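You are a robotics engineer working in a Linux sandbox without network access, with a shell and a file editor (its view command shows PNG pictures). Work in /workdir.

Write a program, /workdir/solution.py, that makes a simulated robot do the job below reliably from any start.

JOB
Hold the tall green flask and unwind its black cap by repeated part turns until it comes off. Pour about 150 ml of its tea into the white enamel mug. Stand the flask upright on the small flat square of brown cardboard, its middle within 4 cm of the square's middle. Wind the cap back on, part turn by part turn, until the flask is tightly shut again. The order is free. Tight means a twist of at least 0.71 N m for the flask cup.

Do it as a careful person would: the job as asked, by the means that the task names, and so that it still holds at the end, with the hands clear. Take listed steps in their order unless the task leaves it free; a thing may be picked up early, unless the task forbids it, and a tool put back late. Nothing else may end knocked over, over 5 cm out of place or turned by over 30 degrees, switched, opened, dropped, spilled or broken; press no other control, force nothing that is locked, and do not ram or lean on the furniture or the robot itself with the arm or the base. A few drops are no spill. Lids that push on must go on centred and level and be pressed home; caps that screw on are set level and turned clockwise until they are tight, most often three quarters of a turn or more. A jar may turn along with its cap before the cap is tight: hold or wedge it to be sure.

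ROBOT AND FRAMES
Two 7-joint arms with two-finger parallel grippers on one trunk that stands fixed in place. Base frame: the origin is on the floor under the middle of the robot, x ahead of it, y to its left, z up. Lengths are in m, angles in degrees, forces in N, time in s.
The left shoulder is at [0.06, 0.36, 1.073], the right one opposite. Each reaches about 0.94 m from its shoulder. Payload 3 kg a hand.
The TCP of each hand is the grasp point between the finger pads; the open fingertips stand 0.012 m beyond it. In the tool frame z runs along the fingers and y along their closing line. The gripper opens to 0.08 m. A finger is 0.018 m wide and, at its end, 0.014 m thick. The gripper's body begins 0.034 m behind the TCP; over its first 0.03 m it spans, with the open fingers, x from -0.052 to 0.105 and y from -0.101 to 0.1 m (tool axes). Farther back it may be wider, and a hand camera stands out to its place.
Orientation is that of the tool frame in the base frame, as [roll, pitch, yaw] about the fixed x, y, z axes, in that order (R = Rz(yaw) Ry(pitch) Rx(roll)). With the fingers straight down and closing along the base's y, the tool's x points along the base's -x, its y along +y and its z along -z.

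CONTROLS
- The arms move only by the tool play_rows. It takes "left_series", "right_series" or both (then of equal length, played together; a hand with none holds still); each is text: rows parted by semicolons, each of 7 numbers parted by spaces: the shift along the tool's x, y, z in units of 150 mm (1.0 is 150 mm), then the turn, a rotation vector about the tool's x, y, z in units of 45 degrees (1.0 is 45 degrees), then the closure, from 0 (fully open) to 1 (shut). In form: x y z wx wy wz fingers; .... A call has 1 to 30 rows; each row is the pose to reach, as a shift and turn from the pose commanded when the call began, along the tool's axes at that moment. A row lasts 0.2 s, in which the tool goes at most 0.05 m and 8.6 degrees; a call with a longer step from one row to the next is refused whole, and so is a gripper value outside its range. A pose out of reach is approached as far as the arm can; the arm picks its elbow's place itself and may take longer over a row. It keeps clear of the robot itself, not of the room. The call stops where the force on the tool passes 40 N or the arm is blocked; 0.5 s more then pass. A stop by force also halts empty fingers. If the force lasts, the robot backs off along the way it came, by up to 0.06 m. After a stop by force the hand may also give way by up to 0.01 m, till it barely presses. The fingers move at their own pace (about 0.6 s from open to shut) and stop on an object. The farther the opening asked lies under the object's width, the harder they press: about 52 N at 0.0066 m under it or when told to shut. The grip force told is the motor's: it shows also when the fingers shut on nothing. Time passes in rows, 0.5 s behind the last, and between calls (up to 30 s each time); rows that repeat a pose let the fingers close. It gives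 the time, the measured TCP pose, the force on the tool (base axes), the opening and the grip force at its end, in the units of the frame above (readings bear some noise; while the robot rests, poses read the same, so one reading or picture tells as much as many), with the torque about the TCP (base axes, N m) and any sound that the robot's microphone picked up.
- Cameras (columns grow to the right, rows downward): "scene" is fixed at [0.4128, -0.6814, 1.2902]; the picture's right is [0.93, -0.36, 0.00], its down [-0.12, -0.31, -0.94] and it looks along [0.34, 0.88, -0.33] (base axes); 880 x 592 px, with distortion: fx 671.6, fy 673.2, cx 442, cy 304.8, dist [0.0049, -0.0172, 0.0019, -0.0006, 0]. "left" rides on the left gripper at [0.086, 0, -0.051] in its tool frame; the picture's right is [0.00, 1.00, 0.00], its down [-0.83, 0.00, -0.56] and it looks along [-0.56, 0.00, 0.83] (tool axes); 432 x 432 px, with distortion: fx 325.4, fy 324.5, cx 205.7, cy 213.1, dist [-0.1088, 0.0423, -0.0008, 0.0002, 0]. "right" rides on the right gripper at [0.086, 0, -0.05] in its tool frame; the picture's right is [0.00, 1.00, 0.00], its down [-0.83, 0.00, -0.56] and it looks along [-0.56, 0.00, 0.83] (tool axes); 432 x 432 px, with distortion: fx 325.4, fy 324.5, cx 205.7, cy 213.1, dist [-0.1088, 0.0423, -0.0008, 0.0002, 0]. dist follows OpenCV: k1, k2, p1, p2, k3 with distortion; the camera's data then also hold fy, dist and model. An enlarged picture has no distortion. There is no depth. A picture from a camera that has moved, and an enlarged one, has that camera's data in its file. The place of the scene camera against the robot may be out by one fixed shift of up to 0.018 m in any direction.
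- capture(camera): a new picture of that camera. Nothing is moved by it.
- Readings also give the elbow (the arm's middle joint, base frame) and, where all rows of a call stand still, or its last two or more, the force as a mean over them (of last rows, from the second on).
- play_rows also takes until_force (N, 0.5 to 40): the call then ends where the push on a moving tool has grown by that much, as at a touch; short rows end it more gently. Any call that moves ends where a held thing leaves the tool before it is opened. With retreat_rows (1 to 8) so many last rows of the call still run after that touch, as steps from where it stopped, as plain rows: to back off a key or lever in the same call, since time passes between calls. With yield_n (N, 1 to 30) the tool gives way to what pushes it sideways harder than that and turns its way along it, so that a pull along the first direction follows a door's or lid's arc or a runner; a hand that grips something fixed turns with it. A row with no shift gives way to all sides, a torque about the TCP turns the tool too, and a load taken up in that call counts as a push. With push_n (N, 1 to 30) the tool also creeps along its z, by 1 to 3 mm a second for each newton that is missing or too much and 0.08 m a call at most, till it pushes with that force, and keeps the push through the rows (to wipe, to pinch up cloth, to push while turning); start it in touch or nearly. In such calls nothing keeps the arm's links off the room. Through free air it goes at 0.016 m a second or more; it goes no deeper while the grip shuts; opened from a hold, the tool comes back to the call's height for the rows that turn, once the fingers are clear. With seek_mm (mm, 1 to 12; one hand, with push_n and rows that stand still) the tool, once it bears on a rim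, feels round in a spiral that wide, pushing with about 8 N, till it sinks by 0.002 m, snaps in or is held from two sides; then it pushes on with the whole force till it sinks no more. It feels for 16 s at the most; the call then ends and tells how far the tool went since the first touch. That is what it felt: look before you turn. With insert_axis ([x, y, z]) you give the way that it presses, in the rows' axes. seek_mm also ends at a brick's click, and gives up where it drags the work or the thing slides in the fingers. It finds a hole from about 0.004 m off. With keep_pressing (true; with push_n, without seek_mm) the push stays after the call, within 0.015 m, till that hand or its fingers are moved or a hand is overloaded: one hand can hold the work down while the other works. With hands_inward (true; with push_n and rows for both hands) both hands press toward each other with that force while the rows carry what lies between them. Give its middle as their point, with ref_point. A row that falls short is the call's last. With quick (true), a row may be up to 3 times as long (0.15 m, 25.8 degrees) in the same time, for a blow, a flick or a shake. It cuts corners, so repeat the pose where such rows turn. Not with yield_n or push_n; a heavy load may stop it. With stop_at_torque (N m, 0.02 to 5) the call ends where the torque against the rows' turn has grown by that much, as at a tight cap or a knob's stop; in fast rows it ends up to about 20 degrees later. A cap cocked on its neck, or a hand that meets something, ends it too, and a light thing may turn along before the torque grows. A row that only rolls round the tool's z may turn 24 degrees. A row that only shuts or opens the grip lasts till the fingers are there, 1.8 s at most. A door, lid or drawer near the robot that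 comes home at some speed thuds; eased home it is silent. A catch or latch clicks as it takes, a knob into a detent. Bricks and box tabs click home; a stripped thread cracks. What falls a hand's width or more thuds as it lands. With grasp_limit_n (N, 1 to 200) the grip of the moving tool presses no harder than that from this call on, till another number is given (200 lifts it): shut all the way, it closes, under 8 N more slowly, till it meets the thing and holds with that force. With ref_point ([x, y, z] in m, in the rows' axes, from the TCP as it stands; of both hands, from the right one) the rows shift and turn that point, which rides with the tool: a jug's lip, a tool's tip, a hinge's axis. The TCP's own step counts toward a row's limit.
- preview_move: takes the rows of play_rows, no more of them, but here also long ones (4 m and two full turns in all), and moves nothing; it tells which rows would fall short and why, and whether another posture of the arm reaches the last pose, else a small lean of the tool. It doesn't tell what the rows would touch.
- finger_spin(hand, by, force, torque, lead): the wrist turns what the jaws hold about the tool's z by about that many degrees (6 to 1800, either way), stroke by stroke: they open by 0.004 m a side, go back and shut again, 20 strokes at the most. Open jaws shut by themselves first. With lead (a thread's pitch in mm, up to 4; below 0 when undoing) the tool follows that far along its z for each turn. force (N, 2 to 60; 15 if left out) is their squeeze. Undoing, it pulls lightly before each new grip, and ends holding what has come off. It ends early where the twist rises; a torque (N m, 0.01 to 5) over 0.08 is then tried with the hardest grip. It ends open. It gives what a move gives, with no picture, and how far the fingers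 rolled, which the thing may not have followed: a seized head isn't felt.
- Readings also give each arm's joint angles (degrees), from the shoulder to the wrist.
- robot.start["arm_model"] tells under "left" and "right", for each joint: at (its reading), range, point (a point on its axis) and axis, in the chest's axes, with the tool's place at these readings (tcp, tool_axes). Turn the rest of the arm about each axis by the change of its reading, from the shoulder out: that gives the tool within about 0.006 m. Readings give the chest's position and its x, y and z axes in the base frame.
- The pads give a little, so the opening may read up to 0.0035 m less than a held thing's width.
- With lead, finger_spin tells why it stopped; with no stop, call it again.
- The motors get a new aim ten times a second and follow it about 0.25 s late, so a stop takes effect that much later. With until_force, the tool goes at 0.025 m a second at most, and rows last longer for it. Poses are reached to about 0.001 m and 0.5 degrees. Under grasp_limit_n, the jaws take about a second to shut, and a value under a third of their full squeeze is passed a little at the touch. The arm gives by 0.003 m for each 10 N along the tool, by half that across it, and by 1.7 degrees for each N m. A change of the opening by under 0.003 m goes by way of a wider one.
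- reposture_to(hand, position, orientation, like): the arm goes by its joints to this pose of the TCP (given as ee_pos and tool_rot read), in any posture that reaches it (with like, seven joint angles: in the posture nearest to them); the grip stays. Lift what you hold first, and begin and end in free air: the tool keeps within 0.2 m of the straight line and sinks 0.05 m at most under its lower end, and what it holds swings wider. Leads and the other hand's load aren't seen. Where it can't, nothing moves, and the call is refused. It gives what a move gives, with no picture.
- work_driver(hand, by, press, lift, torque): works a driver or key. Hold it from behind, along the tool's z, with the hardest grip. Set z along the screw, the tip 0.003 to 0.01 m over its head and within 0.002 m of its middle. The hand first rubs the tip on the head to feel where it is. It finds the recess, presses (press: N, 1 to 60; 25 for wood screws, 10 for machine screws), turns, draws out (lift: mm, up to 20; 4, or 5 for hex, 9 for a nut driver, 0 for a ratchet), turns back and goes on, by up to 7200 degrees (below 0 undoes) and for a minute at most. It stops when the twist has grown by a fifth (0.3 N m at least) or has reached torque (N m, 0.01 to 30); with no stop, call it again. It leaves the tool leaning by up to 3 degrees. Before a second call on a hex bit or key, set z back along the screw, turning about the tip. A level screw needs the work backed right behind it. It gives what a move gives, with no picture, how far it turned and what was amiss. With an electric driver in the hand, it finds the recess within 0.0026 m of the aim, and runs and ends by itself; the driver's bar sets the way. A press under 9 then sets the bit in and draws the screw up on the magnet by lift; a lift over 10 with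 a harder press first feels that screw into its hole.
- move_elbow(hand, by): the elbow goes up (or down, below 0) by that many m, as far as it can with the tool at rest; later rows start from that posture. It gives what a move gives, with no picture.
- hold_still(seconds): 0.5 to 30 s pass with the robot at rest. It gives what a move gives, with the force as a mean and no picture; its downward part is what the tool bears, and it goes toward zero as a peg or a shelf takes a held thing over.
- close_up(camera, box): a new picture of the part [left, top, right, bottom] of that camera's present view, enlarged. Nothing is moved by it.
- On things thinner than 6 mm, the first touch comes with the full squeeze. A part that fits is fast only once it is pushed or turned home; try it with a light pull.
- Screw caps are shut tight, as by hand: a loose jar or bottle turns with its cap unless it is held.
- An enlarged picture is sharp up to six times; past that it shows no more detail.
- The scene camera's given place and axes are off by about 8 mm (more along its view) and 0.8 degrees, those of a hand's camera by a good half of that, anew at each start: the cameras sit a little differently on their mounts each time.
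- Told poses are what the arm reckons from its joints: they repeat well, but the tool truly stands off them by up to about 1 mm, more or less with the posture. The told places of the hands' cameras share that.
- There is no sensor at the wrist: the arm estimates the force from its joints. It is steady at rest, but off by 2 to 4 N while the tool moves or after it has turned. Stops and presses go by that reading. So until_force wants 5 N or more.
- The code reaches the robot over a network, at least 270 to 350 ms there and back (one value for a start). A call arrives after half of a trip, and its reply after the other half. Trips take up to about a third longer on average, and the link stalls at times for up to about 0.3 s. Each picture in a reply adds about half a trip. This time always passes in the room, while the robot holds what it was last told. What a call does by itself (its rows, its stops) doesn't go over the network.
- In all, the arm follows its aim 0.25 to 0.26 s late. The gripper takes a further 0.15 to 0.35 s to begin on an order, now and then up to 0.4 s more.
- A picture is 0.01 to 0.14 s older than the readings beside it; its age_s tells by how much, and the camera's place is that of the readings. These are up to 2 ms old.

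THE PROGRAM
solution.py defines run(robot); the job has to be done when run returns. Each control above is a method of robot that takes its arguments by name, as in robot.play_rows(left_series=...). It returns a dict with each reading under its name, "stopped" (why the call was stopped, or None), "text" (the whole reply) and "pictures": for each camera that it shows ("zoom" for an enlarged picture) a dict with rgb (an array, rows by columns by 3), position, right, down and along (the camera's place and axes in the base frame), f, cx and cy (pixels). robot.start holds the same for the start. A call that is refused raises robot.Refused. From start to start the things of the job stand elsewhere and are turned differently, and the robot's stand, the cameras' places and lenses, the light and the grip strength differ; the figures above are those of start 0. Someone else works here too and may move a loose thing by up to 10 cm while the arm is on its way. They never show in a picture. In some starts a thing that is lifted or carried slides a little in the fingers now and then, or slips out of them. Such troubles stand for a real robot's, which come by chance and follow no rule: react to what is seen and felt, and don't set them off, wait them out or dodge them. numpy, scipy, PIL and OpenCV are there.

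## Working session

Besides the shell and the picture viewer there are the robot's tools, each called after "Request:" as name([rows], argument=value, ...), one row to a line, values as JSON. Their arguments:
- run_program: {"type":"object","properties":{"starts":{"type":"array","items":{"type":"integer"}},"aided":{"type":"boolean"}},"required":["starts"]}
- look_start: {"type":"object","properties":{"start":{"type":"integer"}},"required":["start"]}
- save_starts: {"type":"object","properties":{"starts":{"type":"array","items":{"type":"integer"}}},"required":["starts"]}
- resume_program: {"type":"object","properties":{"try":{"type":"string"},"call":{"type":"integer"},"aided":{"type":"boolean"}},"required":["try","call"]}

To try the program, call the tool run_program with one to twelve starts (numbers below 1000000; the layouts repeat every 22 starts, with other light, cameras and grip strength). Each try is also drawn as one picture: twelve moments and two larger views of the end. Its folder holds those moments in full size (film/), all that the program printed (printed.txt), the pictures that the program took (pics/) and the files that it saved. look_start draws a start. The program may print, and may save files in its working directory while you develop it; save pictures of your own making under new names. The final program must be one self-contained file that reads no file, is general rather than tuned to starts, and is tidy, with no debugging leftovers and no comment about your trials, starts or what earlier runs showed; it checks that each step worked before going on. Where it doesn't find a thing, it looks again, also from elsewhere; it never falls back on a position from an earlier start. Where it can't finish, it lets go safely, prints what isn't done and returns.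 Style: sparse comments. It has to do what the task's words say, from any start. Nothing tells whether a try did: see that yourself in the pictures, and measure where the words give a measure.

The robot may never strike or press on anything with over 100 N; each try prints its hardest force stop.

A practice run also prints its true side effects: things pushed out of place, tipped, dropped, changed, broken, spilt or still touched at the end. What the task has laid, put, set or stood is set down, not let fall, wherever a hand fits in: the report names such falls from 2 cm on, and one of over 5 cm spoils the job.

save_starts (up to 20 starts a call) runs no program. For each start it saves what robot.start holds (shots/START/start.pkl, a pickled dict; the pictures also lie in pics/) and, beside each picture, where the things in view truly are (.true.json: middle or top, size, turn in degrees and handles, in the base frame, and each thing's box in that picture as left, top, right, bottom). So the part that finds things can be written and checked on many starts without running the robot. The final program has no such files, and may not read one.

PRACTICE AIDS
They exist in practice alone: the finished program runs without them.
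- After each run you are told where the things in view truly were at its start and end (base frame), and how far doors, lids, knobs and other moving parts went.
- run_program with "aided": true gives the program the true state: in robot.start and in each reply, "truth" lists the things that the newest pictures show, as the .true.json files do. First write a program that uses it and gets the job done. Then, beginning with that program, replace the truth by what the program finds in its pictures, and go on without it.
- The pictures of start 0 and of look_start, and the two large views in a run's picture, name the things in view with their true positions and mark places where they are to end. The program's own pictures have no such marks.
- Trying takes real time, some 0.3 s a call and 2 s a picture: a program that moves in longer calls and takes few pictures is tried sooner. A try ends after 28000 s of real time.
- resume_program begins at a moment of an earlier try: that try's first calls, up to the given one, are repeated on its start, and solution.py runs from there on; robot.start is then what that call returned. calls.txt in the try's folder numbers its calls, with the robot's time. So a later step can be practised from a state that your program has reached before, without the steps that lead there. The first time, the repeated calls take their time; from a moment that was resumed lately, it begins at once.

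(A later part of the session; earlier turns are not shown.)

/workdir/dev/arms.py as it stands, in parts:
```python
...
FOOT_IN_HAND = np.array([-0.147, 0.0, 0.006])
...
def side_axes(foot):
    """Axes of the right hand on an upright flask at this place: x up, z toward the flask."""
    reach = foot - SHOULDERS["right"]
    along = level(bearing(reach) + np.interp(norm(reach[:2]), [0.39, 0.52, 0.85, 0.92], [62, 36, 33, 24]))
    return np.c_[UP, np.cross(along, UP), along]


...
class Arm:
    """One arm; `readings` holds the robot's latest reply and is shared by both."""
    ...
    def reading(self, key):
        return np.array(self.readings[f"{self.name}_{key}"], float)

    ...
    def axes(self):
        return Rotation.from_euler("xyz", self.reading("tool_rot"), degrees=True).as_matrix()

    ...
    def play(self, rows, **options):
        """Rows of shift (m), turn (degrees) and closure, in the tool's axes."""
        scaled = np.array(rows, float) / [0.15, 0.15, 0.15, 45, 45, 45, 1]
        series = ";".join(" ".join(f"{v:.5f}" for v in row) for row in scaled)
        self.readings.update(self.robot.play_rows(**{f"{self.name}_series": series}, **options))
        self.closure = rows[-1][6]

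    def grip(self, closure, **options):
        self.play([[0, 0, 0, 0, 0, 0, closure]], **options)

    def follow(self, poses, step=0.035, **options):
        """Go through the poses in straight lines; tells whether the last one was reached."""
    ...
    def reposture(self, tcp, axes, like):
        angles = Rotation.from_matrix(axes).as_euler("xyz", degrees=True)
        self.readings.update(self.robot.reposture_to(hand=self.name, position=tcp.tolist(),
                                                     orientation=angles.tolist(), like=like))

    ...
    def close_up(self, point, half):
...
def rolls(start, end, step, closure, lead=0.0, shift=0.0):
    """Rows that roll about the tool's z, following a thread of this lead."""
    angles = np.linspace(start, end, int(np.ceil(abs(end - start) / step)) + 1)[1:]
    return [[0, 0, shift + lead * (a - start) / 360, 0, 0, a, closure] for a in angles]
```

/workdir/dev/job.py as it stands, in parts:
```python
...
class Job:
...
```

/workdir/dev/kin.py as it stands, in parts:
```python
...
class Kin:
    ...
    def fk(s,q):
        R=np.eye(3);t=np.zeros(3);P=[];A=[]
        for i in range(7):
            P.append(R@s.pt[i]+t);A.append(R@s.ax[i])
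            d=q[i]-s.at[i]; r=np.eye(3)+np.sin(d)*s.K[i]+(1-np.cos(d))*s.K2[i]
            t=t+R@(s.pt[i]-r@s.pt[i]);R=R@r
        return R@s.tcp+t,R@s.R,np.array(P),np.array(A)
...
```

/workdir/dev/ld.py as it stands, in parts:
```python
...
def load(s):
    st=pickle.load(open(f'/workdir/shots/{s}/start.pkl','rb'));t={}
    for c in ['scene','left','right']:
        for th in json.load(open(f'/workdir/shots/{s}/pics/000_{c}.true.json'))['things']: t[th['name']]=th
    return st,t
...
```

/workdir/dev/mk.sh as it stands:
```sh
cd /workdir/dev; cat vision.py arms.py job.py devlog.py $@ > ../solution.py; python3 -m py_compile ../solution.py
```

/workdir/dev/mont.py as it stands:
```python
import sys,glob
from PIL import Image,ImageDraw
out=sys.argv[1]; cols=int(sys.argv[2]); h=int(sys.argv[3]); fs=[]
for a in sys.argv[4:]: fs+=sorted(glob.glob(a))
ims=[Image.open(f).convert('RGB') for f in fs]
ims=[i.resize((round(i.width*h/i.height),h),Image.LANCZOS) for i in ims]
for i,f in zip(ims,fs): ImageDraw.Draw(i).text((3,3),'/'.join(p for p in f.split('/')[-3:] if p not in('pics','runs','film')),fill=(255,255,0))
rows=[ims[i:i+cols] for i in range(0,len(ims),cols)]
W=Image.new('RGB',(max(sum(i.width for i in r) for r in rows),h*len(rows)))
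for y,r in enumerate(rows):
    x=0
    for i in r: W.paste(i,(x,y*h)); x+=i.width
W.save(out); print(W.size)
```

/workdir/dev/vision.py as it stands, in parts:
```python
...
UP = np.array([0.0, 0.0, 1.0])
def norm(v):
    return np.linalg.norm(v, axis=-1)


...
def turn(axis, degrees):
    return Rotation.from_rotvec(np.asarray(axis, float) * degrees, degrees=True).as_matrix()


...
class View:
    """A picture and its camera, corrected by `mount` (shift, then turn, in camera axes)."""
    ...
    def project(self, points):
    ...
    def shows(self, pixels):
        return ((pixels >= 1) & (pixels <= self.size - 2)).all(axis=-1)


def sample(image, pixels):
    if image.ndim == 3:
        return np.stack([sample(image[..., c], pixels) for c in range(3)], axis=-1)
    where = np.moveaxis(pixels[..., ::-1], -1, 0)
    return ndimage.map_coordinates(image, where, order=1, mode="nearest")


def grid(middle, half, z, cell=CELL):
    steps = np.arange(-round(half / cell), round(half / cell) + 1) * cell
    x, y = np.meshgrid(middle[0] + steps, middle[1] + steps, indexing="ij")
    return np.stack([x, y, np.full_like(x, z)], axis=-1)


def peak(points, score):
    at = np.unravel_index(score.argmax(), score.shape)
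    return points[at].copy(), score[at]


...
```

View /workdir/runs/022_start22/pics/000_scene.png

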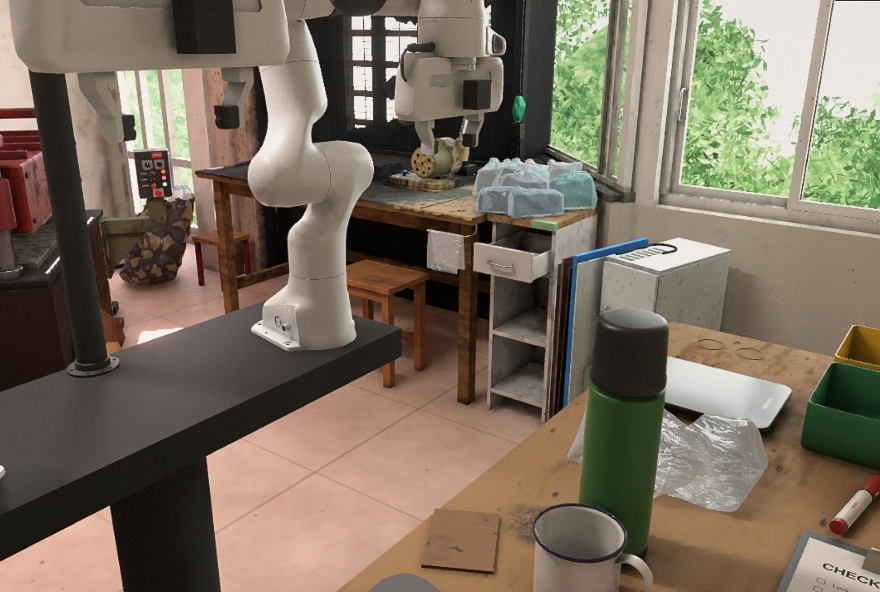

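```bash
cd /workdir && ls runs/014_start0/pics runs/013*/pics; cat dev/kin.py; cat dev/e6.py; rm -f pics/a.png; python3 dev/mont.py pics/a.png 3 420 runs/014_start0/pics/*left.png runs/014_start0/pics/*scene.png; grep -h TEXT runs/011_start0/printed.txt runs/012_start0/printed.txt | cut -c1-400 | head -5
```

```text
runs/014_start0/pics:
004_left.json
004_left.png
006_left.json
006_left.png
import numpy as np
from scipy.spatial.transform import Rotation as Rot

def skew(a): return np.array([[0,-a[2],a[1]],[a[2],0,-a[0]],[-a[1],a[0],0]])
class Kin:
    def __init__(s,m,chest):
        s.at=np.radians(m['at']); s.lo,s.hi=np.radians(m['range']).T
        s.pt=np.array(m['point'])+chest; s.ax=np.array(m['axis']); s.ax/=np.linalg.norm(s.ax,axis=1)[:,None]
        s.tcp=np.array(m['tcp'])+chest; s.R=Rot.from_matrix(np.array(m['tool_axes']).T).as_matrix()
        s.K=[skew(a) for a in s.ax]; s.K2=[k@k for k in s.K]
    def fk(s,q):
        R=np.eye(3);t=np.zeros(3);P=[];A=[]
        for i in range(7):
            P.append(R@s.pt[i]+t);A.append(R@s.ax[i])
            d=q[i]-s.at[i]; r=np.eye(3)+np.sin(d)*s.K[i]+(1-np.cos(d))*s.K2[i]
            t=t+R@(s.pt[i]-r@s.pt[i]);R=R@r
        return R@s.tcp+t,R@s.R,np.array(P),np.array(A)
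    def ik(s,p,R,q,n=80):
        q=q.copy()
        for _ in range(n):
            c,C,P,A=s.fk(q)
            e=np.r_[p-c,0.3*Rot.from_matrix(R@C.T).as_rotvec()]
            if np.linalg.norm(e)<2e-4: return q,0
            J=np.vstack([np.cross(A,c-P).T,0.3*A.T])
            d=J.T@np.linalg.solve(J@J.T+1e-4*np.eye(6),e)
            d*=min(1,0.3/np.abs(d).max())
            q=np.clip(q+d,s.lo+0.03,s.hi-0.03)
        return q,np.linalg.norm(e)
def side(yaw,roll=0):
    z=np.array([np.cos(yaw),np.sin(yaw),0]);x=np.array([0,0,1.]);R=np.c_[x,np.cross(z,x),z]
    return R@Rot.from_rotvec([0,0,roll]).as_matrix()
if __name__=='__main__':
    import pickle
    np.set_printoptions(precision=4,suppress=True,linewidth=160)
    s0=pickle.load(open('../shots/0/start.pkl','rb'))
    for h in ['left','right']:
        k=Kin(s0['arm_model'][h],np.array(s0['chest position']))
        for n in [1,11,20]:
            s=pickle.load(open(f'../shots/{n}/start.pkl','rb'))
            p,R,_,_=k.fk(np.radians(s[h+'_joint angles']))
            print(h,s[h+'_joint angles'],p,s[h+'_ee_pos'],Rot.from_matrix(R).as_euler('xyz',degrees=True),s[h+'_tool_rot'])
        s=pickle.load(open(f'../shots/11/start.pkl','rb'))
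        print(s['arm_model'][h]['tool_axes'])
        p,R,P,A=k.fk(np.zeros(7));print(p,R,P,A,sep='\n')
def run(robot):
    g=Rig(robot)
    g.cap('scene');g.cap('left');g.zoom('left',[100,0,300,200])
    g.move('left',[0.635,-0.1125,1.112],down(np.radians(-70)),step=0.045)
    g.move('left',[0.635,-0.1125,1.038],step=0.01,until_force=8)
    for i in range(8):
        r=rows(g,'left',[[0,0,0,0,0,a*15,1] for a in range(1,7)],push_n=5,stop_at_torque=0.4,grasp_limit_n=18)
        if r['stopped']: break
        rows(g,'left',[[0,0,0,0,0,0,0]]+[[0,0,0,0,0,-a*22.5,0] for a in range(1,5)]+[[0,0,0,0,0,-90,1]],grasp_limit_n=200)
    rows(g,'left',[[0,0,0,0,0,0,0]]+[[0,0,0,0,0,-20,0]]+[[0,0,0,0,0,-20,1]],grasp_limit_n=200)
    rows(g,'left',[[0,0,0,0,0,a*1.5,1] for a in range(1,25)],stop_at_torque=1.0)
    for i in range(3):
        r=rows(g,'left',[[0,0,0,0,0,2,1]]*2)
    print(' '*3000)
(840, 420)
      TEXT the right forearm leant on something, up to 18 N | stops so far: 1 | stopped (right hand): the arm was blocked (forearm on something outside); the commanded pose is now the measured one
      TEXT the right forearm leant on something, up to 22 N | stops so far: 1 | stopped (right hand): the arm was blocked (forearm on something outside); the commanded pose is now the measured one
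      TEXT the right forearm leant on something, up to 52 N | hardest press of base, trunk or arm so far: 51 N | stops so far: 2 | stopped in row 3 (right hand): the arm was blocked (forearm on something outside); the commanded pose is now the measured onels: cannot access 'runs/013*/pics': No such file or directory
```

View /workdir/pics/a.png

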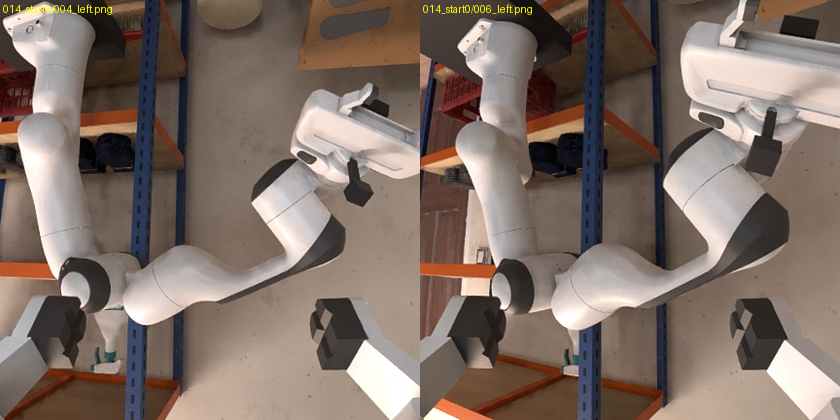

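```bash
cd /workdir/dev && cat > t16.py <<'P'
from ld import *
from kin import Kin
np.set_printoptions(precision=3,suppress=True,linewidth=200)
st,t=load(0)
k=Kin(st['arm_model']['right'],np.array(st['chest position']))
for q in ([-25,15,35,112,96,57,34],[-12,18,15,132,118,70,24],[-7,19,10,132,120,71,24],[-10,25,16,126,121,68,21],[-5,15,11,116,115,60,42]):
    p,R,P,A=k.fk(np.radians(q)); print(q,p,'elbow',P[3],'j5',P[4],'j6',P[5],'j7',P[6],'elbow axis',A[3],'j6 axis',A[5])
import cv2
# blue upright: vote over vertical lines, bench frame
exec(open('vision.py').read())
tot=0;cnt=0
for s in range(40):
    st,t=load(s)
    if abs(t['enamel mug']['yaw'])>1: continue
    mug=np.array(t['enamel mug']['centre'])*[1,1,0]
    for c in ('scene','right'):
        v=View(st['pictures'][c]); blue=((v.log[...,2]-v.log[...,0]>0.45)&(v.log[...,2]-v.log[...,1]>0.2)).astype(np.float32)
        pts=np.stack([grid((-0.45,-0.5),0.4,z,0.005) for z in np.arange(0.3,1.5,0.05)])+mug
        px=v.project(pts); sh=v.shows(px)&(((pts-v.eye)@v.axes[2])>0.1)
        n=sh.sum(0); tot=tot+(n>3)*(sample(blue,px)*sh).sum(0)/np.maximum(n,1); cnt=cnt+(n>3)
sc=tot/(cnt+3)
g=grid((-0.45,-0.5),0.4,0,0.005); print(peak(g,sc)); print(g[sc>0.85*sc.max()].min(0),g[sc>0.85*sc.max()].max(0))
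for s in range(22): print(s,load(s)[1]['enamel mug']['centre'][:2],end='; ')
P
python3 t16.py
```

```text
[-25, 15, 35, 112, 96, 57, 34] [ 0.707 -0.139  1.139] elbow [ 0.213 -0.379  1.361] j5 [ 0.569 -0.3    1.214] j6 [ 0.569 -0.3    1.214] j7 [ 0.671 -0.232  1.15 ] elbow axis [-0.156  0.977  0.148] j6 axis [ 0.59  -0.134  0.796]
[-12, 18, 15, 132, 118, 70, 24] [ 0.638 -0.184  0.98 ] elbow [ 0.234 -0.375  1.349] j5 [ 0.499 -0.342  1.061] j6 [ 0.499 -0.342  1.061] j7 [ 0.586 -0.269  0.981] elbow axis [-0.04   0.996  0.08 ] j6 axis [ 0.78  -0.473  0.41 ]
[-7, 19, 10, 132, 120, 71, 24] [ 0.639 -0.184  0.969] elbow [ 0.24  -0.368  1.345] j5 [ 0.499 -0.34   1.051] j6 [ 0.499 -0.34   1.051] j7 [ 0.585 -0.269  0.97 ] elbow axis [-0.043  0.997  0.057] j6 axis [ 0.777 -0.49   0.395]
[-10, 25, 16, 126, 121, 68, 21] [ 0.664 -0.16   0.955] elbow [ 0.266 -0.373  1.326] j5 [ 0.526 -0.319  1.036] j6 [ 0.526 -0.319  1.036] j7 [ 0.61  -0.245  0.955] elbow axis [-0.079  0.99   0.116] j6 axis [ 0.786 -0.5    0.364]
[-5, 15, 11, 116, 115, 60, 42] [ 0.723 -0.173  1.102] elbow [ 0.221 -0.358  1.357] j5 [ 0.563 -0.315  1.169] j6 [ 0.563 -0.315  1.169] j7 [ 0.67  -0.257  1.103] elbow axis [-0.098  0.994  0.049] j6 axis [ 0.633 -0.396  0.665]
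(array([-0.625, -0.42 ,  0.   ]), np.float64(0.5598356562323252))
[-0.63  -0.445  0.   ] [-0.615 -0.4    0.   ]
0 [0.863, -0.085]; 1 [0.813, -0.135]; 2 [0.813, -0.135]; 3 [0.863, -0.135]; 4 [0.763, -0.135]; 5 [0.763, -0.185]; 6 [0.863, -0.135]; 7 [0.763, -0.135]; 8 [0.763, -0.185]; 9 [0.763, -0.135]; 10 [0.813, -0.135]; 11 [0.48, -0.599]; 12 [0.763, -0.185]; 13 [0.813, -0.135]; 14 [0.763, -0.235]; 15 [0.763, -0.185]; 16 [0.813, -0.135]; 17 [0.813, -0.135]; 18 [0.763, -0.185]; 19 [0.763, -0.135]; 20 [0.515, -0.564]; 21 [0.813, -0.185]; 
```

```bash
cd /workdir/dev && cat > t17.py <<'P'
from ld import *
from kin import Kin
import sys
np.set_printoptions(precision=3,suppress=True,linewidth=200)
st,t=load(0)
k=Kin(st['arm_model']['right'],np.array(st['chest position']))
for d in sum([sorted(glob.glob(f'../runs/{r}_*')) for r in sys.argv[1:]],[]):
    s=int(d.split('start')[1]); _,t=load(s%22); mug=np.array(t['enamel mug']['centre']); Rm=Rotation.from_euler('z',t['enamel mug']['yaw'],degrees=True).as_matrix()
    post=(mug+Rm@[-0.625,-0.42,0])[:2]
    Q=np.array([eval(m[1]) for l in open(d+'/printed.txt') for m in [re.search(r' R t[\d.]+ .*? q(\[.*?\])',l)] if m],float)
    def clear(Q):
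        out=[]
        for q in Q:
            p,R,P,A=k.fk(q); e=P[3]-0.05*A[3]; out.append([np.linalg.norm(e[:2]-post),P[3][0],P[3][1]])
        return np.array(out)
    c=clear(np.radians(Q))
    print(os.path.basename(d),'clear %.3f'%c[:,0].min(),'ey',c[:,2].min().round(3),c[:,2].max().round(3),'q0',Q[0].astype(int),'lo',Q.min(0).astype(int),'hi',Q.max(0).astype(int))
P
python3 t17.py 018 022
```

```text
018_start10 clear 0.135 ey -0.371 -0.313 q0 [-10   6  11 127 114  66  41] lo [-13   6  11  93 114  53  19] hi [  5  44  27 140 126  74 102]
018_start12 clear 0.182 ey -0.374 -0.297 q0 [  1  -2  -3 137 111  70  41] lo [ -3  -2  -6 108 110  64  18] hi [ 14  35  10 154 130  82 104]
018_start13 clear 0.131 ey -0.378 -0.291 q0 [ -6  13  12 119 114  62  42] lo [-18   6  12  80 114  49  16] hi [  9  52  29 147 127  76 103]
018_start14 clear 0.229 ey -0.378 -0.324 q0 [ -4   0  -6 135 112  69  41] lo [ -9   0  -6 104 112  62  14] hi [  7  38  12 150 130  80 103]
018_start15 clear 0.172 ey -0.384 -0.308 q0 [ -3   4   4 130 113  68  41] lo [-15   4   2  98 112  57  10] hi [  8  41  18 150 130  80 102]
018_start18 clear 0.173 ey -0.386 -0.306 q0 [  2 -11  -6 148 106  74  40] lo [ -8 -11 -10 123 106  68  12] hi [ 13  28  11 156 129  82 103]
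018_start19 clear 0.133 ey -0.374 -0.306 q0 [-15 -20  -3 158  99  80  42] lo [-15 -20  -3 109  99  59  17] hi [  8  35  14 158 128  80  42]
018_start2 clear 0.125 ey -0.38 -0.304 q0 [ -8  15  12 116 114  61  42] lo [-17   9  12  78 114  48  14] hi [  7  53  28 143 128  76 103]
018_start3 clear 0.134 ey -0.375 -0.271 q0 [  1  16   8 114 120  57  40] lo [-11  13   8  68 117  44  15] hi [ 14  58  24 137 129  73 107]
018_start5 clear 0.177 ey -0.379 -0.303 q0 [ -1   3   1 132 113  68  41] lo [-11   3   0 102 112  58  14] hi [ 10  39  16 152 129  80 102]
018_start7 clear 0.147 ey -0.359 -0.305 q0 [ -2   2   3 132 113  68  41] lo [ -2   2   3 103 113  59  19] hi [  9  38  13 132 128  68  41]
018_start8 clear 0.179 ey -0.377 -0.302 q0 [  3   3  -7 132 113  69  41] lo [ -5   3  -7 100 111  60  16] hi [ 13  40  10 153 130  81 105]
022_start11 clear 0.172 ey -0.459 -0.338 q0 [-30 -35 -35 165  83  70  45] lo [-30 -35 -39 149  64  70  10] hi [ -7  15 -25 165 126 106  99]
022_start13 clear 0.132 ey -0.375 -0.292 q0 [ -6  13  12 119 114  62  42] lo [-16   6  12  80 114  49  16] hi [  9  52  27 147 127  76 103]
022_start19 clear 0.133 ey -0.374 -0.305 q0 [-15 -21  -3 158  99  80  42] lo [-15 -21  -3 109  99  58  18] hi [  8  35  15 158 128  80  42]
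022_start20 clear 0.139 ey -0.454 -0.34 q0 [-32 -32 -32 164  81  76  45] lo [-32 -32 -37 148  66  76   8] hi [ -9  15 -19 164 127 105 100]
022_start22 clear 0.077 ey -0.379 -0.282 q0 [ -5  15  11 116 115  60  42] lo [-13  15  10  72 115  46  14] hi [ 11  56  28 132 129  71 107]
022_start23 clear 0.135 ey -0.37 -0.287 q0 [-11 -16  -2 153 103  77  41] lo [-11 -16  -2  71 103  46  17] hi [ 11  56  20 153 128  78 104]
022_start24 clear 0.125 ey -0.38 -0.304 q0 [ -8  13  11 119 114  62  42] lo [-17   9  11  78 114  48  14] hi [  7  53  28 143 128  75 102]
022_start25 clear 0.141 ey -0.369 -0.273 q0 [ -1  16  10 114 119  56  40] lo [-10  11  10  68 118  44  16] hi [ 13  58  24 139 129  73 106]
022_start4 clear 0.129 ey -0.377 -0.312 q0 [ -7   7  10 126 114  65  41] lo [-19   2  10  92 110  52  17] hi [  5  45  27 153 127  80 101]
022_start7 clear 0.147 ey -0.361 -0.305 q0 [ -2   2   3 132 113  68  41] lo [ -6   2   3 104 113  59  18] hi [  9  38  21 145 128  77 101]
```

```bash
cd /workdir && cat > dev/x4.py <<'P'

def _run(robot):
    job = Job(robot); right = job.right
    def behind(foot, distance, above=0.0):
        axes = side_axes(foot)
        return foot + axes @ (np.array([above, 0, -distance]) - FOOT_IN_HAND), axes
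    a, b = np.array([0.843, 0.012, 0.8]), np.array([0.708, -0.076, 0.8])
    def show(): print('ELBOW', right.reading('elbow'), right.reading('joint angles'))
    right.reposture(*behind(a, 0.2, 0.16), [40, 15, -40, 125, 125, 65, 25]); show()
    for p in [behind(a, 0.13, 0.04), behind(a, 0.06), behind(b, 0), behind(a, 0.06), behind(b, 0)]:
        right.follow([p]); show()
    right.play(rolls(0, 80, 8, 0)); show()
    right.play(rolls(0, -80, 8, 0)); show()
    for i in range(3):
        right.follow([behind(b, 0, 0.02), behind(b, 0)], step=0.002); show()
    for p in [behind(b, 0.085), behind(b, 0.145, 0.04), behind(b, 0.2, 0.16)]:
        right.follow([p]); show()
P
sh dev/mk.sh x4.py
```

```text
(no output)
```

Request:
run_program(starts=[22], aided=true)

```text
start 22: the program ran to its end; ended at 38 s after 14 calls; force stops 0; side effects: none; picture: runs/023_start22/film.png
truly, at the start (base frame, m): vacuum flask middle [0.843, 0.012, 0.926], turned -85.0 degrees; enamel mug middle [0.863, -0.085, 0.841], turned 0.0 degrees; cardboard scrap middle [0.708, -0.076, 0.802], turned -62.0 degrees; flask cup middle [0.843, 0.012, 1.032], turned -85.0 degrees
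truly, at the end (base frame, m): vacuum flask middle [0.843, 0.012, 0.926], turned -85.0 degrees; enamel mug middle [0.863, -0.085, 0.841], turned 0.0 degrees; cardboard scrap middle [0.708, -0.076, 0.802], turned -62.0 degrees; grey tongue panel middle [0.75, -0.285, 0.801], its own corners [[0.822, -0.304, 0.801], [0.817, -0.252, 0.801], [0.688, -0.258, 0.801], [0.695, -0.325, 0.801]], 100% lying open; grey tongue panel middle [0.749, -0.19, 0.801], its own corners [[0.82, -0.216, 0.801], [0.82, -0.164, 0.801], [0.691, -0.156, 0.801], [0.691, -0.224, 0.801]], 100% lying open; flask cup middle [0.843, 0.012, 1.032], turned -85.0 degrees; lot card middle [0.91, -0.15, 0.8], turned -90.0 degrees
truly, parts that move: middle top drawer slides from 0 (shut) to 330 (open) mm: 0 at the start, 0 to 0 on the way, 0 at the end; right top drawer slides from 0 (shut) to 330 (open) mm: 0 at the start, 0 to 0 on the way, 0 at the end; kitchen scale tare button slides from 0 (shut) to 2 (open) mm: -0 at the start, -0 to -0 on the way, -0 at the end
```

```bash
cd /workdir && grep -E 'ELBOW|TEXT|Err' runs/023_start22/printed.txt; rm -f pics/a.png; python3 dev/mont.py pics/a.png 4 400 runs/022_start19/pics/07[67]_*.png runs/022_start19/pics/08[12]_*.png
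```

```text
ELBOW [ 0.2171 -0.3161  1.3559] [ 26.1  15.9 -20.8 115.6 121.7  64.   44.2]
ELBOW [ 0.2921 -0.276   1.2869] [ 25.1  34.8 -15.7 104.5 131.4  66.7  36.5]
ELBOW [ 0.3231 -0.247   1.2299] [ 27.4  47.  -14.1  89.5 136.1  62.1  37.3]
ELBOW [ 0.279  -0.269   1.2981] [ 27.6  32.2 -14.7 115.4 134.8  70.8  28.7]
ELBOW [ 0.323  -0.2471  1.2312] [ 27.4  46.9 -14.6  89.7 135.5  62.8  37.8]
ELBOW [ 0.2788 -0.2679  1.2971] [ 28.1  32.3 -15.2 115.4 135.1  71.   28.7]
ELBOW [ 0.286  -0.292   1.2989] [ 18.3  31.6  -4.7 114.8 132.2  67.8 106.3]
ELBOW [ 0.28   -0.2708  1.297 ] [ 26.8  32.4 -13.9 115.3 134.7  71.1  28.3]
ELBOW [ 0.2789 -0.2689  1.2979] [ 27.8  32.3 -15.1 115.2 134.2  71.   29.2]
ELBOW [ 0.279  -0.2701  1.298 ] [ 27.3  32.2 -14.6 115.3 134.1  70.9  28.9]
ELBOW [ 0.28  -0.272  1.297] [ 26.7  32.3 -14.1 115.3 134.1  71.2  28.5]
ELBOW [ 0.2608 -0.2992  1.323 ] [ 23.9  25.8 -18.2 127.5 128.8  78.3  26.5]
ELBOW [ 0.2211 -0.3301  1.3551] [ 21.1  16.1 -21.4 135.5 121.5  79.1  28.2]
ELBOW [ 0.1158 -0.3759  1.3941] [ 18.7  -4.9 -23.7 140.6 109.2  70.2  40.2]
(1200, 400)
```

View /workdir/pics/a.png

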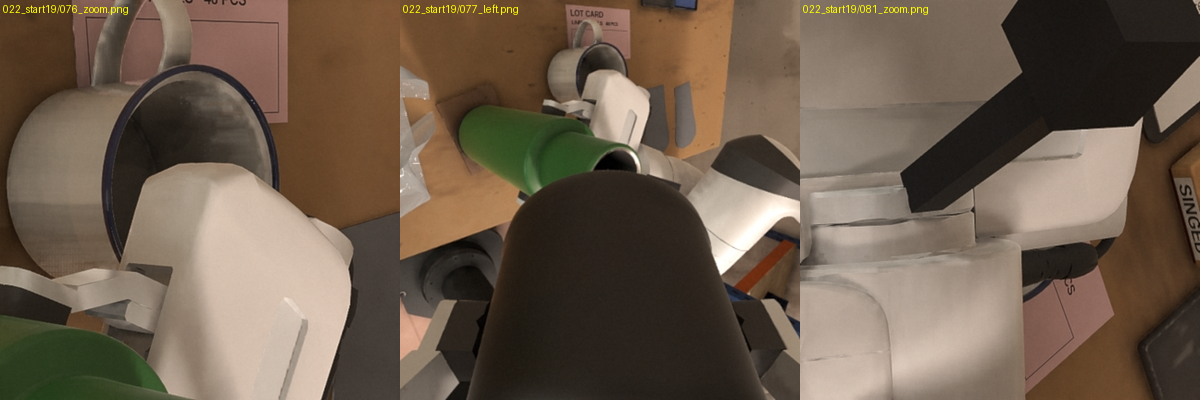

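```bash
cd /workdir/dev && cat > t18.py <<'P'
from ld import *
import sys
for d in sum([sorted(glob.glob(f'../runs/{r}_*')) for r in sys.argv[1:]],[]):
    out=[];t0=None
    for l in open(d+'/printed.txt'):
        m=re.search(r' R t([\d.]+) (\[.*?\]) (\[.*?\])',l)
        if m:
            R=Rotation.from_euler('xyz',eval(m[3]),degrees=True).as_matrix(); ang=np.degrees(np.arccos(R[2,0])); t=float(m[1])
        m=re.match(r'## tea ([\d.]+) (\S+)',l)
        if m and m[2]!='0.0':
            t0=t0 or t; out.append('%s/%.1f:%s'%(m[1],ang,m[2])); t1=t
    if out: print(os.path.basename(d),' '.join(out),'dt %.1f'%((t1-t0)/max(len(out),1)))
P
python3 t18.py 018 022
```

```text
018_start10 84.0/84.0:5 85.2/85.4:29 86.1/86.0:64 86.5/86.3:91 86.8/86.9:113 86.7/86.9:127 86.7/86.5:137 0/0.7:150 dt 1.6
018_start12 84.0/84.0:7 85.2/85.5:39 85.7/85.5:71 86.2/86.2:96 86.5/86.5:115 86.5/86.6:125 86.8/86.6:137 0/0.9:150 dt 1.8
018_start13 84.0/84.1:5 85.2/84.9:29 86.1/86.1:54 86.9/87.0:88 87.0/87.0:115 86.6/86.5:125 86.8/87.1:127 87.3/87.1:135 87.5/87.7:142 0/0.4:162 dt 1.7
018_start14 84.0/84.3:12 85.2/84.9:39 85.9/86.0:71 86.5/86.6:105 86.0/86.2:125 85.8/85.6:130 86.1/85.9:140 0/0.8:140 dt 1.7
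018_start15 84.0/84.2:10 85.2/85.0:37 85.9/86.2:66 86.6/86.2:96 86.6/86.9:113 86.8/87.1:130 86.6/86.6:142 0/0.4:150 dt 1.7
018_start18 84.0/83.9:22 85.0/85.1:37 86.2/85.9:71 86.6/86.7:100 86.5/86.7:125 86.0/86.1:130 86.3/86.2:140 0/0.7:150 dt 1.6
018_start2 84.0/83.9:20 85.1/84.9:39 86.2/86.5:78 86.2/86.4:110 85.8/85.7:123 86.0/85.7:123 86.7/86.9:130 86.9/86.9:140 0/0.6:159 dt 1.6
018_start3 84.0/84.1:10 85.2/85.2:37 85.9/85.8:81 85.7/85.9:91 86.9/86.7:115 86.6/86.8:130 86.5/86.4:142 0/0.4:150 dt 1.7
018_start5 84.0/83.9:5 85.2/85.2:39 85.6/85.6:66 86.3/86.5:96 86.4/86.5:118 86.3/86.5:130 86.2/86.1:137 86.4/86.1:145 0/0.5:147 dt 1.6
018_start8 84.0/84.2:5 85.2/85.1:20 86.4/86.3:54 86.8/86.9:86 87.0/87.4:110 86.9/86.6:127 86.7/86.7:132 87.0/87.3:140 0/0.7:150 dt 1.7
022_start11 84.0/84.3:10 85.2/84.8:20 86.4/86.8:54 86.8/86.8:83 87.2/87.0:108 87.2/87.4:123 87.2/87.4:135 87.2/87.1:145 0/0.8:152 dt 1.6
022_start13 84.0/83.9:17 85.2/85.4:44 85.9/85.9:76 86.4/86.2:100 86.6/86.8:118 86.7/86.8:135 0/0.2:150 dt 1.8
022_start20 84.0/84.2:15 85.2/84.9:44 85.8/85.9:71 86.6/86.7:98 86.7/86.9:123 86.3/86.4:135 86.2/86.1:135 86.8/86.8:137 87.2/86.8:140 87.6/87.9:154 0/0.5:174 dt 1.7
022_start22 84.0/84.2:15 85.2/85.0:37 86.2/86.4:64 86.9/87.1:100 86.5/86.7:120 86.4/86.0:127 86.7/86.8:135 86.8/86.8:142 0/0.8:150 dt 1.7
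022_start23 84.0/84.0:5 85.2/85.1:42 85.5/85.8:76 85.9/85.8:98 86.2/85.8:110 86.7/87.0:120 87.0/87.0:145 0/0.7:162 dt 1.6
022_start24 84.0/84.2:15 85.2/84.9:39 86.1/86.0:74 86.5/86.7:100 86.5/86.7:130 0/0.5:140 dt 1.8
022_start25 84.0/84.1:5 85.2/85.5:29 86.1/85.9:54 86.9/87.0:86 87.1/86.9:108 87.2/87.6:125 87.1/87.2:140 0/0.3:150 dt 1.7
022_start4 84.0/84.4:5 85.2/84.9:29 86.1/86.1:56 86.8/86.8:86 87.1/87.1:110 87.1/87.1:125 87.0/87.1:137 0/0.7:150 dt 1.8
022_start7 84.0/83.7:20 85.1/85.4:51 85.6/85.4:96 85.0/85.0:115 85.0/85.0:115 85.9/86.2:125 86.1/86.2:140 0/0.6:154 dt 1.8/workdir/dev/t18.py:8: RuntimeWarning: invalid value encountered in arccos
  R=Rotation.from_euler('xyz',eval(m[3]),degrees=True).as_matrix(); ang=np.degrees(np.arccos(R[2,0])); t=float(m[1])
```

```bash
cd /workdir && cat > dev/x5.py <<'P'

def _run(robot):
    readings = dict(robot.start)
    left = Arm.__new__(Arm); left.robot, left.name, left.readings, left.closure, left.mount = robot, 'left', readings, 0, np.zeros(6)
    end = readings['time'] > 50
    foot = np.array([0.647, -0.107, 0.804]) if end else np.array([0.812, 0.014, 0.8])
    down = turn(UP, -40) @ np.diag([-1, 1, -1])
    top = foot + 0.245 * UP
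    left.follow([(top + 0.07 * UP, down)])
    left.follow([(top, down)], step=0.01)
    left.grip(1)
    scale = np.array([0.77, 0.38, 0.82 + 0.245])
    left.follow([(top + [-0.02, 0.01, 0.08], down), (scale + 0.06 * UP, down), (scale + 0.01 * UP, down)], step=0.015)
    left.follow([(scale - 0.01 * UP, down)], step=0.002, until_force=8)
    left.grip(0)
    left.follow([(scale + 0.08 * UP, down), (np.array([0.6, 0.38, 1.15]), np.diag([-1., 1, -1]))])
    robot.capture(camera='left')
    robot.close_up(camera='left', box=[100, 130, 340, 370])
P
sh dev/mk.sh x5.py; tail -3 runs/022_start13/calls.txt | cut -c1-100
```

```text
132 211.0 s play_rows
133 211.4 s capture
134 212.0 s capture
```

Request:
run_program(starts=[13], aided=true)

```text
start 13: the program ran to its end; ended at 49 s after 14 calls; force stops 0; side effects: none; picture: runs/024_start13/film.png
truly, at the start (base frame, m): vacuum flask middle [0.812, 0.014, 0.926], turned 161.0 degrees; enamel mug middle [0.813, -0.135, 0.841], turned 0.0 degrees; cardboard scrap middle [0.652, -0.106, 0.802], turned -2.0 degrees; flask cup middle [0.812, 0.014, 1.032], turned 161.0 degrees; grey tongue panel middle [0.699, -0.24, 0.801], its own corners [[0.77, -0.266, 0.801], [0.77, -0.214, 0.801], [0.641, -0.206, 0.801], [0.641, -0.274, 0.801]], 100% lying open; grey tongue panel middle [0.7, -0.335, 0.801], its own corners [[0.772, -0.354, 0.801], [0.767, -0.302, 0.801], [0.638, -0.308, 0.801], [0.645, -0.375, 0.801]], 100% lying open; grey tongue panel middle [0.7, -0.43, 0.801], its own corners [[0.774, -0.441, 0.801], [0.763, -0.39, 0.801], [0.635, -0.41, 0.801], [0.649, -0.475, 0.801]], 100% lying open
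truly, at the end (base frame, m): vacuum flask middle [0.812, 0.014, 0.926], turned 161.0 degrees; enamel mug middle [0.813, -0.135, 0.841], turned 0.0 degrees; cardboard scrap middle [0.652, -0.106, 0.802], turned -2.0 degrees; kitchen scale tare button middle [0.674, 0.325, 0.819], slid to -0.0 (shut 0.0, open 0.002); kitchen scale middle [0.76, 0.38, 0.809], turned -90.0 degrees; flask cup middle [0.812, 0.014, 1.032], turned 161.0 degrees; rubber band middle [0.7, 0.601, 0.801]; open plastic bag middle [0.777, 0.167, 0.824]; grey tongue panel middle [0.699, -0.24, 0.801], its own corners [[0.77, -0.266, 0.801], [0.77, -0.214, 0.801], [0.641, -0.206, 0.801], [0.641, -0.274, 0.801]], 100% lying open; grey tongue panel middle [0.7, -0.335, 0.801], its own corners [[0.772, -0.354, 0.801], [0.767, -0.302, 0.801], [0.638, -0.308, 0.801], [0.645, -0.375, 0.801]], 100% lying open; rubber band middle [0.769, 0.6, 0.801]; grey tongue panel middle [0.7, -0.43, 0.801], its own corners [[0.774, -0.441, 0.801], [0.763, -0.39, 0.801], [0.635, -0.41, 0.801], [0.649, -0.475, 0.801]], 100% lying open
truly, parts that move: kitchen scale tare button slides from 0 (shut) to 2 (open) mm: -0 at the start, -0 to -0 on the way, -0 at the end; left top drawer slides from 0 (shut) to 330 (open) mm: 0 at the start, 0 to 0 on the way, 0 at the end
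```

Request:
resume_program(try="022_start13", call=132, aided=true)

```text
start 13: the program ran to its end; ended at 239 s after 10 calls; force stops 0; side effects: none; picture: runs/025_start13/film.png
truly, at the start (base frame, m): vacuum flask middle [0.812, 0.014, 0.926], turned 161.0 degrees; enamel mug middle [0.813, -0.135, 0.841], turned 0.0 degrees; cardboard scrap middle [0.652, -0.106, 0.802], turned -2.0 degrees; flask cup middle [0.812, 0.014, 1.032], turned 161.0 degrees; grey tongue panel middle [0.699, -0.24, 0.801], its own corners [[0.77, -0.266, 0.801], [0.77, -0.214, 0.801], [0.641, -0.206, 0.801], [0.641, -0.274, 0.801]], 100% lying open; grey tongue panel middle [0.7, -0.335, 0.801], its own corners [[0.772, -0.354, 0.801], [0.767, -0.302, 0.801], [0.638, -0.308, 0.801], [0.645, -0.375, 0.801]], 100% lying open; grey tongue panel middle [0.7, -0.43, 0.801], its own corners [[0.774, -0.441, 0.801], [0.763, -0.39, 0.801], [0.635, -0.41, 0.801], [0.649, -0.475, 0.801]], 100% lying open
truly, at the end (base frame, m): vacuum flask middle [0.769, 0.379, 0.944], turned 160.0 degrees; enamel mug middle [0.813, -0.135, 0.841], turned 0.0 degrees; cardboard scrap middle [0.651, -0.104, 0.802], turned -2.0 degrees; flask cup middle [0.769, 0.379, 1.05], turned -152.0 degrees; grey tongue panel middle [0.699, -0.24, 0.801], its own corners [[0.77, -0.266, 0.801], [0.77, -0.214, 0.801], [0.641, -0.206, 0.801], [0.641, -0.274, 0.801]], 100% lying open; grey tongue panel middle [0.7, -0.335, 0.801], its own corners [[0.772, -0.354, 0.801], [0.767, -0.302, 0.801], [0.638, -0.308, 0.801], [0.645, -0.375, 0.801]], 100% lying open; grey tongue panel middle [0.7, -0.43, 0.801], its own corners [[0.774, -0.441, 0.801], [0.763, -0.39, 0.801], [0.635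, -0.41, 0.801], [0.649, -0.475, 0.801]], 100% lying open; kitchen scale tare button middle [0.674, 0.325, 0.819], slid to -0.0 (shut 0.0, open 0.002); lot card middle [0.86, -0.2, 0.8], turned -90.0 degrees; kitchen scale middle [0.76, 0.38, 0.809], turned -90.0 degrees; open plastic bag middle [0.763, 0.198, 0.823]; right top drawer middle [0.785, -0.38, 0.664], slid to 0.0 (shut 0.0, open 0.33); rubber band middle [0.7, 0.601, 0.801]; rubber band middle [0.769, 0.6, 0.801]; rubber stamp middle [0.98, -0.245, 0.839], turned -90.0 degrees
truly, parts that move: middle top drawer slides from 0 (shut) to 330 (open) mm: 0 at the start, 0 to 0 on the way, 0 at the end; right top drawer slides from 0 (shut) to 330 (open) mm: 0 at the start, 0 to 0 on the way, 0 at the end; kitchen scale tare button slides from 0 (shut) to 2 (open) mm: -0 at the start, -0 to -0 on the way, -0 at the end; left top drawer slides from 0 (shut) to 330 (open) mm: 0 at the start, 0 to 0 on the way, 0 at the end
```

```bash
cd /workdir && ls -d runs/02[45]*; grep -hE 'TEXT|Err' runs/02[45]*/printed.txt | cut -c1-200; rm -f pics/a.png; python3 dev/mont.py pics/a.png 2 400 $(for d in runs/02[45]*; do ls $d/pics/*zoom.png | tail -1; done)
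```

```text
runs/024_start13
runs/025_start13
      TEXT left hand out of reach, approached as far as the arm can: row 7 (row 7: the arm is stretched; short by 0.011 m and 1.0 degrees)
      TEXT left hand out of reach, approached as far as the arm can: row 2 (row 2: the arm is stretched; short by 0.01 m and 1.0 degrees)
      TEXT left hand out of reach, approached as far as the arm can: row 1 (row 1: the arm is stretched; short by 0.01 m and 1.0 degrees)
      TEXT stopped in row 9 (left hand): the force on the tool changed by as much as was asked; the commanded pose now lies on the row's line, as far along as the tool got
(800, 400)
```

View /workdir/pics/a.png

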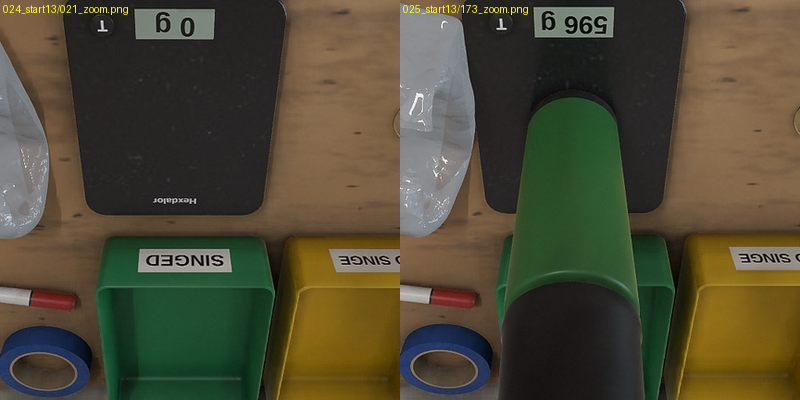

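```bash
cd /workdir && grep -n -m1 -B3 '## rest' runs/022_start13/printed.txt | cut -c1-150; grep -m1 "until_force': 8" runs/022_start13/printed.txt | cut -c1-100; python3 - <<'P'
s=open('dev/x5.py').read()
s=s.replace("""    end = readings['time'] > 50
    foot = np.array([0.647, -0.107, 0.804]) if end else np.array([0.812, 0.014, 0.8])
""","""    right = Arm.__new__(Arm); right.robot, right.name, right.readings, right.closure = robot, 'right', readings, 0
    foot = right.tcp + right.axes @ FOOT_IN_HAND; foot[2] = 0.804
    right.grip(0); right.follow([(right.tcp - 0.1 * right.axes[:, 2], right.axes)], step=0.012)
""")
open('dev/x5.py','w').write(s)
P
sh dev/mk.sh x5.py
```

```text
79-      TEXT stopped in row 11 (right hand): the force on the tool changed by as much as was asked; the commanded pose now lies on the row's line, as
80-      TRUE vacuum flask [0.649, -0.106, 0.93] 160.0 0 inhand [-20.4   0.7   5.6]
81-      TRUE flask cup [0.649, -0.105, 1.036] 160.0 0 
82:## rest 0.0012
27 play_ro {'until_force': 8} R t37.4 [0.6455,-0.1104,0.9504] [-73.3,-89.8,-48.3] F[-1.8,-2.0,-2.2] 
```

Request:
resume_program(try="022_start13", call=27)

```text
start 13: the program ran to its end; ended at 68 s after 12 calls; force stops 0; side effects: none; picture: runs/026_start13/film.png
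truly, at the start (base frame, m): vacuum flask middle [0.812, 0.014, 0.926], turned 161.0 degrees; enamel mug middle [0.813, -0.135, 0.841], turned 0.0 degrees; cardboard scrap middle [0.652, -0.106, 0.802], turned -2.0 degrees; flask cup middle [0.812, 0.014, 1.032], turned 161.0 degrees; grey tongue panel middle [0.699, -0.24, 0.801], its own corners [[0.77, -0.266, 0.801], [0.77, -0.214, 0.801], [0.641, -0.206, 0.801], [0.641, -0.274, 0.801]], 100% lying open; grey tongue panel middle [0.7, -0.335, 0.801], its own corners [[0.772, -0.354, 0.801], [0.767, -0.302, 0.801], [0.638, -0.308, 0.801], [0.645, -0.375, 0.801]], 100% lying open; grey tongue panel middle [0.7, -0.43, 0.801], its own corners [[0.774, -0.441, 0.801], [0.763, -0.39, 0.801], [0.635, -0.41, 0.801], [0.649, -0.475, 0.801]], 100% lying open
truly, at the end (base frame, m): vacuum flask middle [0.77, 0.378, 0.944], turned 160.0 degrees; enamel mug middle [0.813, -0.135, 0.841], turned 0.0 degrees; cardboard scrap middle [0.652, -0.106, 0.802], turned -2.0 degrees; grey tongue panel middle [0.699, -0.24, 0.801], its own corners [[0.77, -0.266, 0.801], [0.77, -0.214, 0.801], [0.641, -0.206, 0.801], [0.641, -0.274, 0.801]], 100% lying open; flask cup middle [0.77, 0.378, 1.05], turned 160.0 degrees; grey tongue panel middle [0.7, -0.335, 0.801], its own corners [[0.772, -0.354, 0.801], [0.767, -0.302, 0.801], [0.638, -0.308, 0.801], [0.645, -0.375, 0.801]], 100% lying open; grey tongue panel middle [0.7, -0.43, 0.801], its own corners [[0.774, -0.441, 0.801], [0.763, -0.39, 0.801], [0.635, -0.41, 0.801], [0.649, -0.475, 0.801]], 100% lying open; lot card middle [0.86, -0.2, 0.8], turned -90.0 degrees; kitchen scale tare button middle [0.674, 0.325, 0.819], slid to -0.0 (shut 0.0, open 0.002); kitchen scale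 middle [0.76, 0.38, 0.809], turned -90.0 degrees; right top drawer middle [0.785, -0.38, 0.664], slid to 0.0 (shut 0.0, open 0.33); open plastic bag middle [0.762, 0.197, 0.824]; rubber stamp middle [0.98, -0.245, 0.839], turned -90.0 degrees; middle top drawer middle [0.784, 0.04, 0.664], slid to 0.0 (shut 0.0, open 0.33); rubber band middle [0.7, 0.601, 0.801]; ink pad middle [0.96, -0.36, 0.808], turned 0.0 degrees
truly, parts that move: middle top drawer slides from 0 (shut) to 330 (open) mm: 0 at the start, 0 to 0 on the way, 0 at the end; right top drawer slides from 0 (shut) to 330 (open) mm: 0 at the start, 0 to 0 on the way, 0 at the end; kitchen scale tare button slides from 0 (shut) to 2 (open) mm: -0 at the start, -0 to -0 on the way, -0 at the end
```

```bash
cd /workdir && rm -f pics/a.png; python3 dev/mont.py pics/a.png 1 400 $(for d in runs/026*; do ls $d/pics/*zoom.png | tail -1; done)
```

```text
(400, 400)
```

View /workdir/pics/a.png

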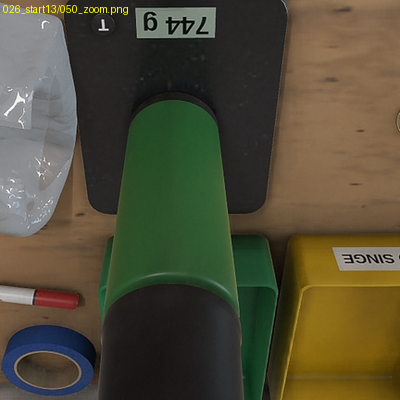

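```bash
cd /workdir/dev && cat > capset.py <<'P'
from ld import *
def capshots(run):
    "pictures taken in fetch_cap steps: (name, true centre, tilt)"
    names=sorted(os.path.basename(p)[:-4] for p in glob.glob(f'/workdir/runs/{run}/pics/*.png') if not os.path.basename(p).startswith('000'))
    out=[];i=0;step=None;tr=None;pend=None
    for l in open(f'/workdir/runs/{run}/printed.txt'):
        if l.startswith('## STEP'): step=l.split()[2]
        m=re.search(r'TRUE flask cup (\[.*?\]) (\S+) (\S+)',l)
        if m:
            tr=(eval(m[1]),float(m[3]))
            if pend: pend[1:]=tr
        if re.match(r'\d+ ',l): pend=None
        if re.match(r"\d+ (capture|close_u)",l):
            n=names[i];i+=1
            if step=='fetch_cap' and 'right' not in n: pend=[n,*tr];out.append(pend)
    return out
if __name__=='__main__':
    for d in sorted(glob.glob('../runs/02[012]_*')):
        c=capshots(os.path.basename(d))
        if c: print(os.path.basename(d),c[-1][1:],' '.join(n[:5] for n,_,_ in c[:14]))
P
python3 capset.py
```

```text
020_start0 [[1.098, -0.067, 0.852], 130.0] 059_l 064_l 069_l 074_l
020_start1 [[0.947, -0.15, 0.839], 96.0] 044_l 049_l 054_l 059_l
020_start10 [[0.689, 0.033, 0.837], 90.0] 054_l 059_l 064_l 069_l
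020_start12 [[0.656, -0.045, 0.833], 180.0] 058_l 063_l 068_l 073_l
020_start2 [[0.591, 0.19, 0.84], 69.0] 060_l 065_l 070_l 075_l
020_start3 [[0.832, 0.032, 0.833], 180.0] 061_l 063_z 066_z 068_z 071_z 074_l 079_l 084_l 088_l
020_start4 [[0.695, 0.065, 0.837], 90.0] 080_l 082_z 085_z 089_l
020_start5 [[0.49, 0.222, 0.791], 124.0] 058_l 063_l 068_l 073_l
020_start6 [[0.823, 0.097, 0.834], 179.0] 054_l 056_z 059_z 064_l 070_l 075_l
020_start8 [[0.685, 0.135, 0.837], 90.0] 058_l 060_z 063_z 067_l
021_start0 [[0.857, 0.044, 0.833], 180.0] 060_l 061_z 064_z 068_l
021_start1 [[0.673, -0.034, 0.833], 0.0] 067_l 068_z 071_z 075_l 082_l 083_z 086_z 090_l 097_l 098_z 101_z 104_l 112_l 113_z
021_start10 [[0.945, -0.046, 0.839], 97.0] 056_l 057_z 060_z 064_l 065_z 068_z 072_l 073_z 076_z 080_l 081_z 084_z
021_start12 [[0.765, -0.058, 0.833], 180.0] 057_l 058_z 062_z 066_l 071_l 072_z 075_z 079_l 084_l 085_z 088_z 092_l 096_l 098_z
021_start2 [[1.021, -0.005, 0.841], 90.0] 062_l 065_l 067_l 070_l 071_z 073_z 076_l 077_z 079_z 082_l 083_z 085_z 089_l 091_l
021_start3 [[0.718, 0.063, 0.833], 180.0] 061_l 062_z 065_z 069_l
021_start5 [[0.657, -0.059, 1.122], 3.0] 092_l 094_l 096_l 099_l 100_z 102_z 105_l 106_z 111_l 113_l 115_l 118_l 119_z 121_z
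021_start6 [[0.841, 0.052, 0.837], 90.0] 054_l 056_l 059_l 061_l 062_z 065_z 069_l
022_start4 [[0.598, 0.057, 0.837], 90.0] 144_l 145_z 148_z 151_l 166_l 167_z 169_z 173_l 178_l 182_l 187_l 192_l 193_z 195_z
```

```bash
cd /workdir && rm -f pics/a.png; R=runs; python3 dev/mont.py pics/a.png 5 300 $R/022_start4/pics/{166_left,167_zoom,169_zoom,173_left,178_left}.png $R/021_start1/pics/{067_left,068_zoom,071_zoom,075_left}.png $R/020_start4/pics/089_left.png $R/021_start6/pics/{061_left,062_zoom,065_zoom,069_left}.png $R/021_start0/pics/068_left.png $R/021_start12/pics/{057_left,058_zoom,062_zoom,066_left}.png $R/021_start3/pics/069_left.png
```

```text
(1500, 1200)
```

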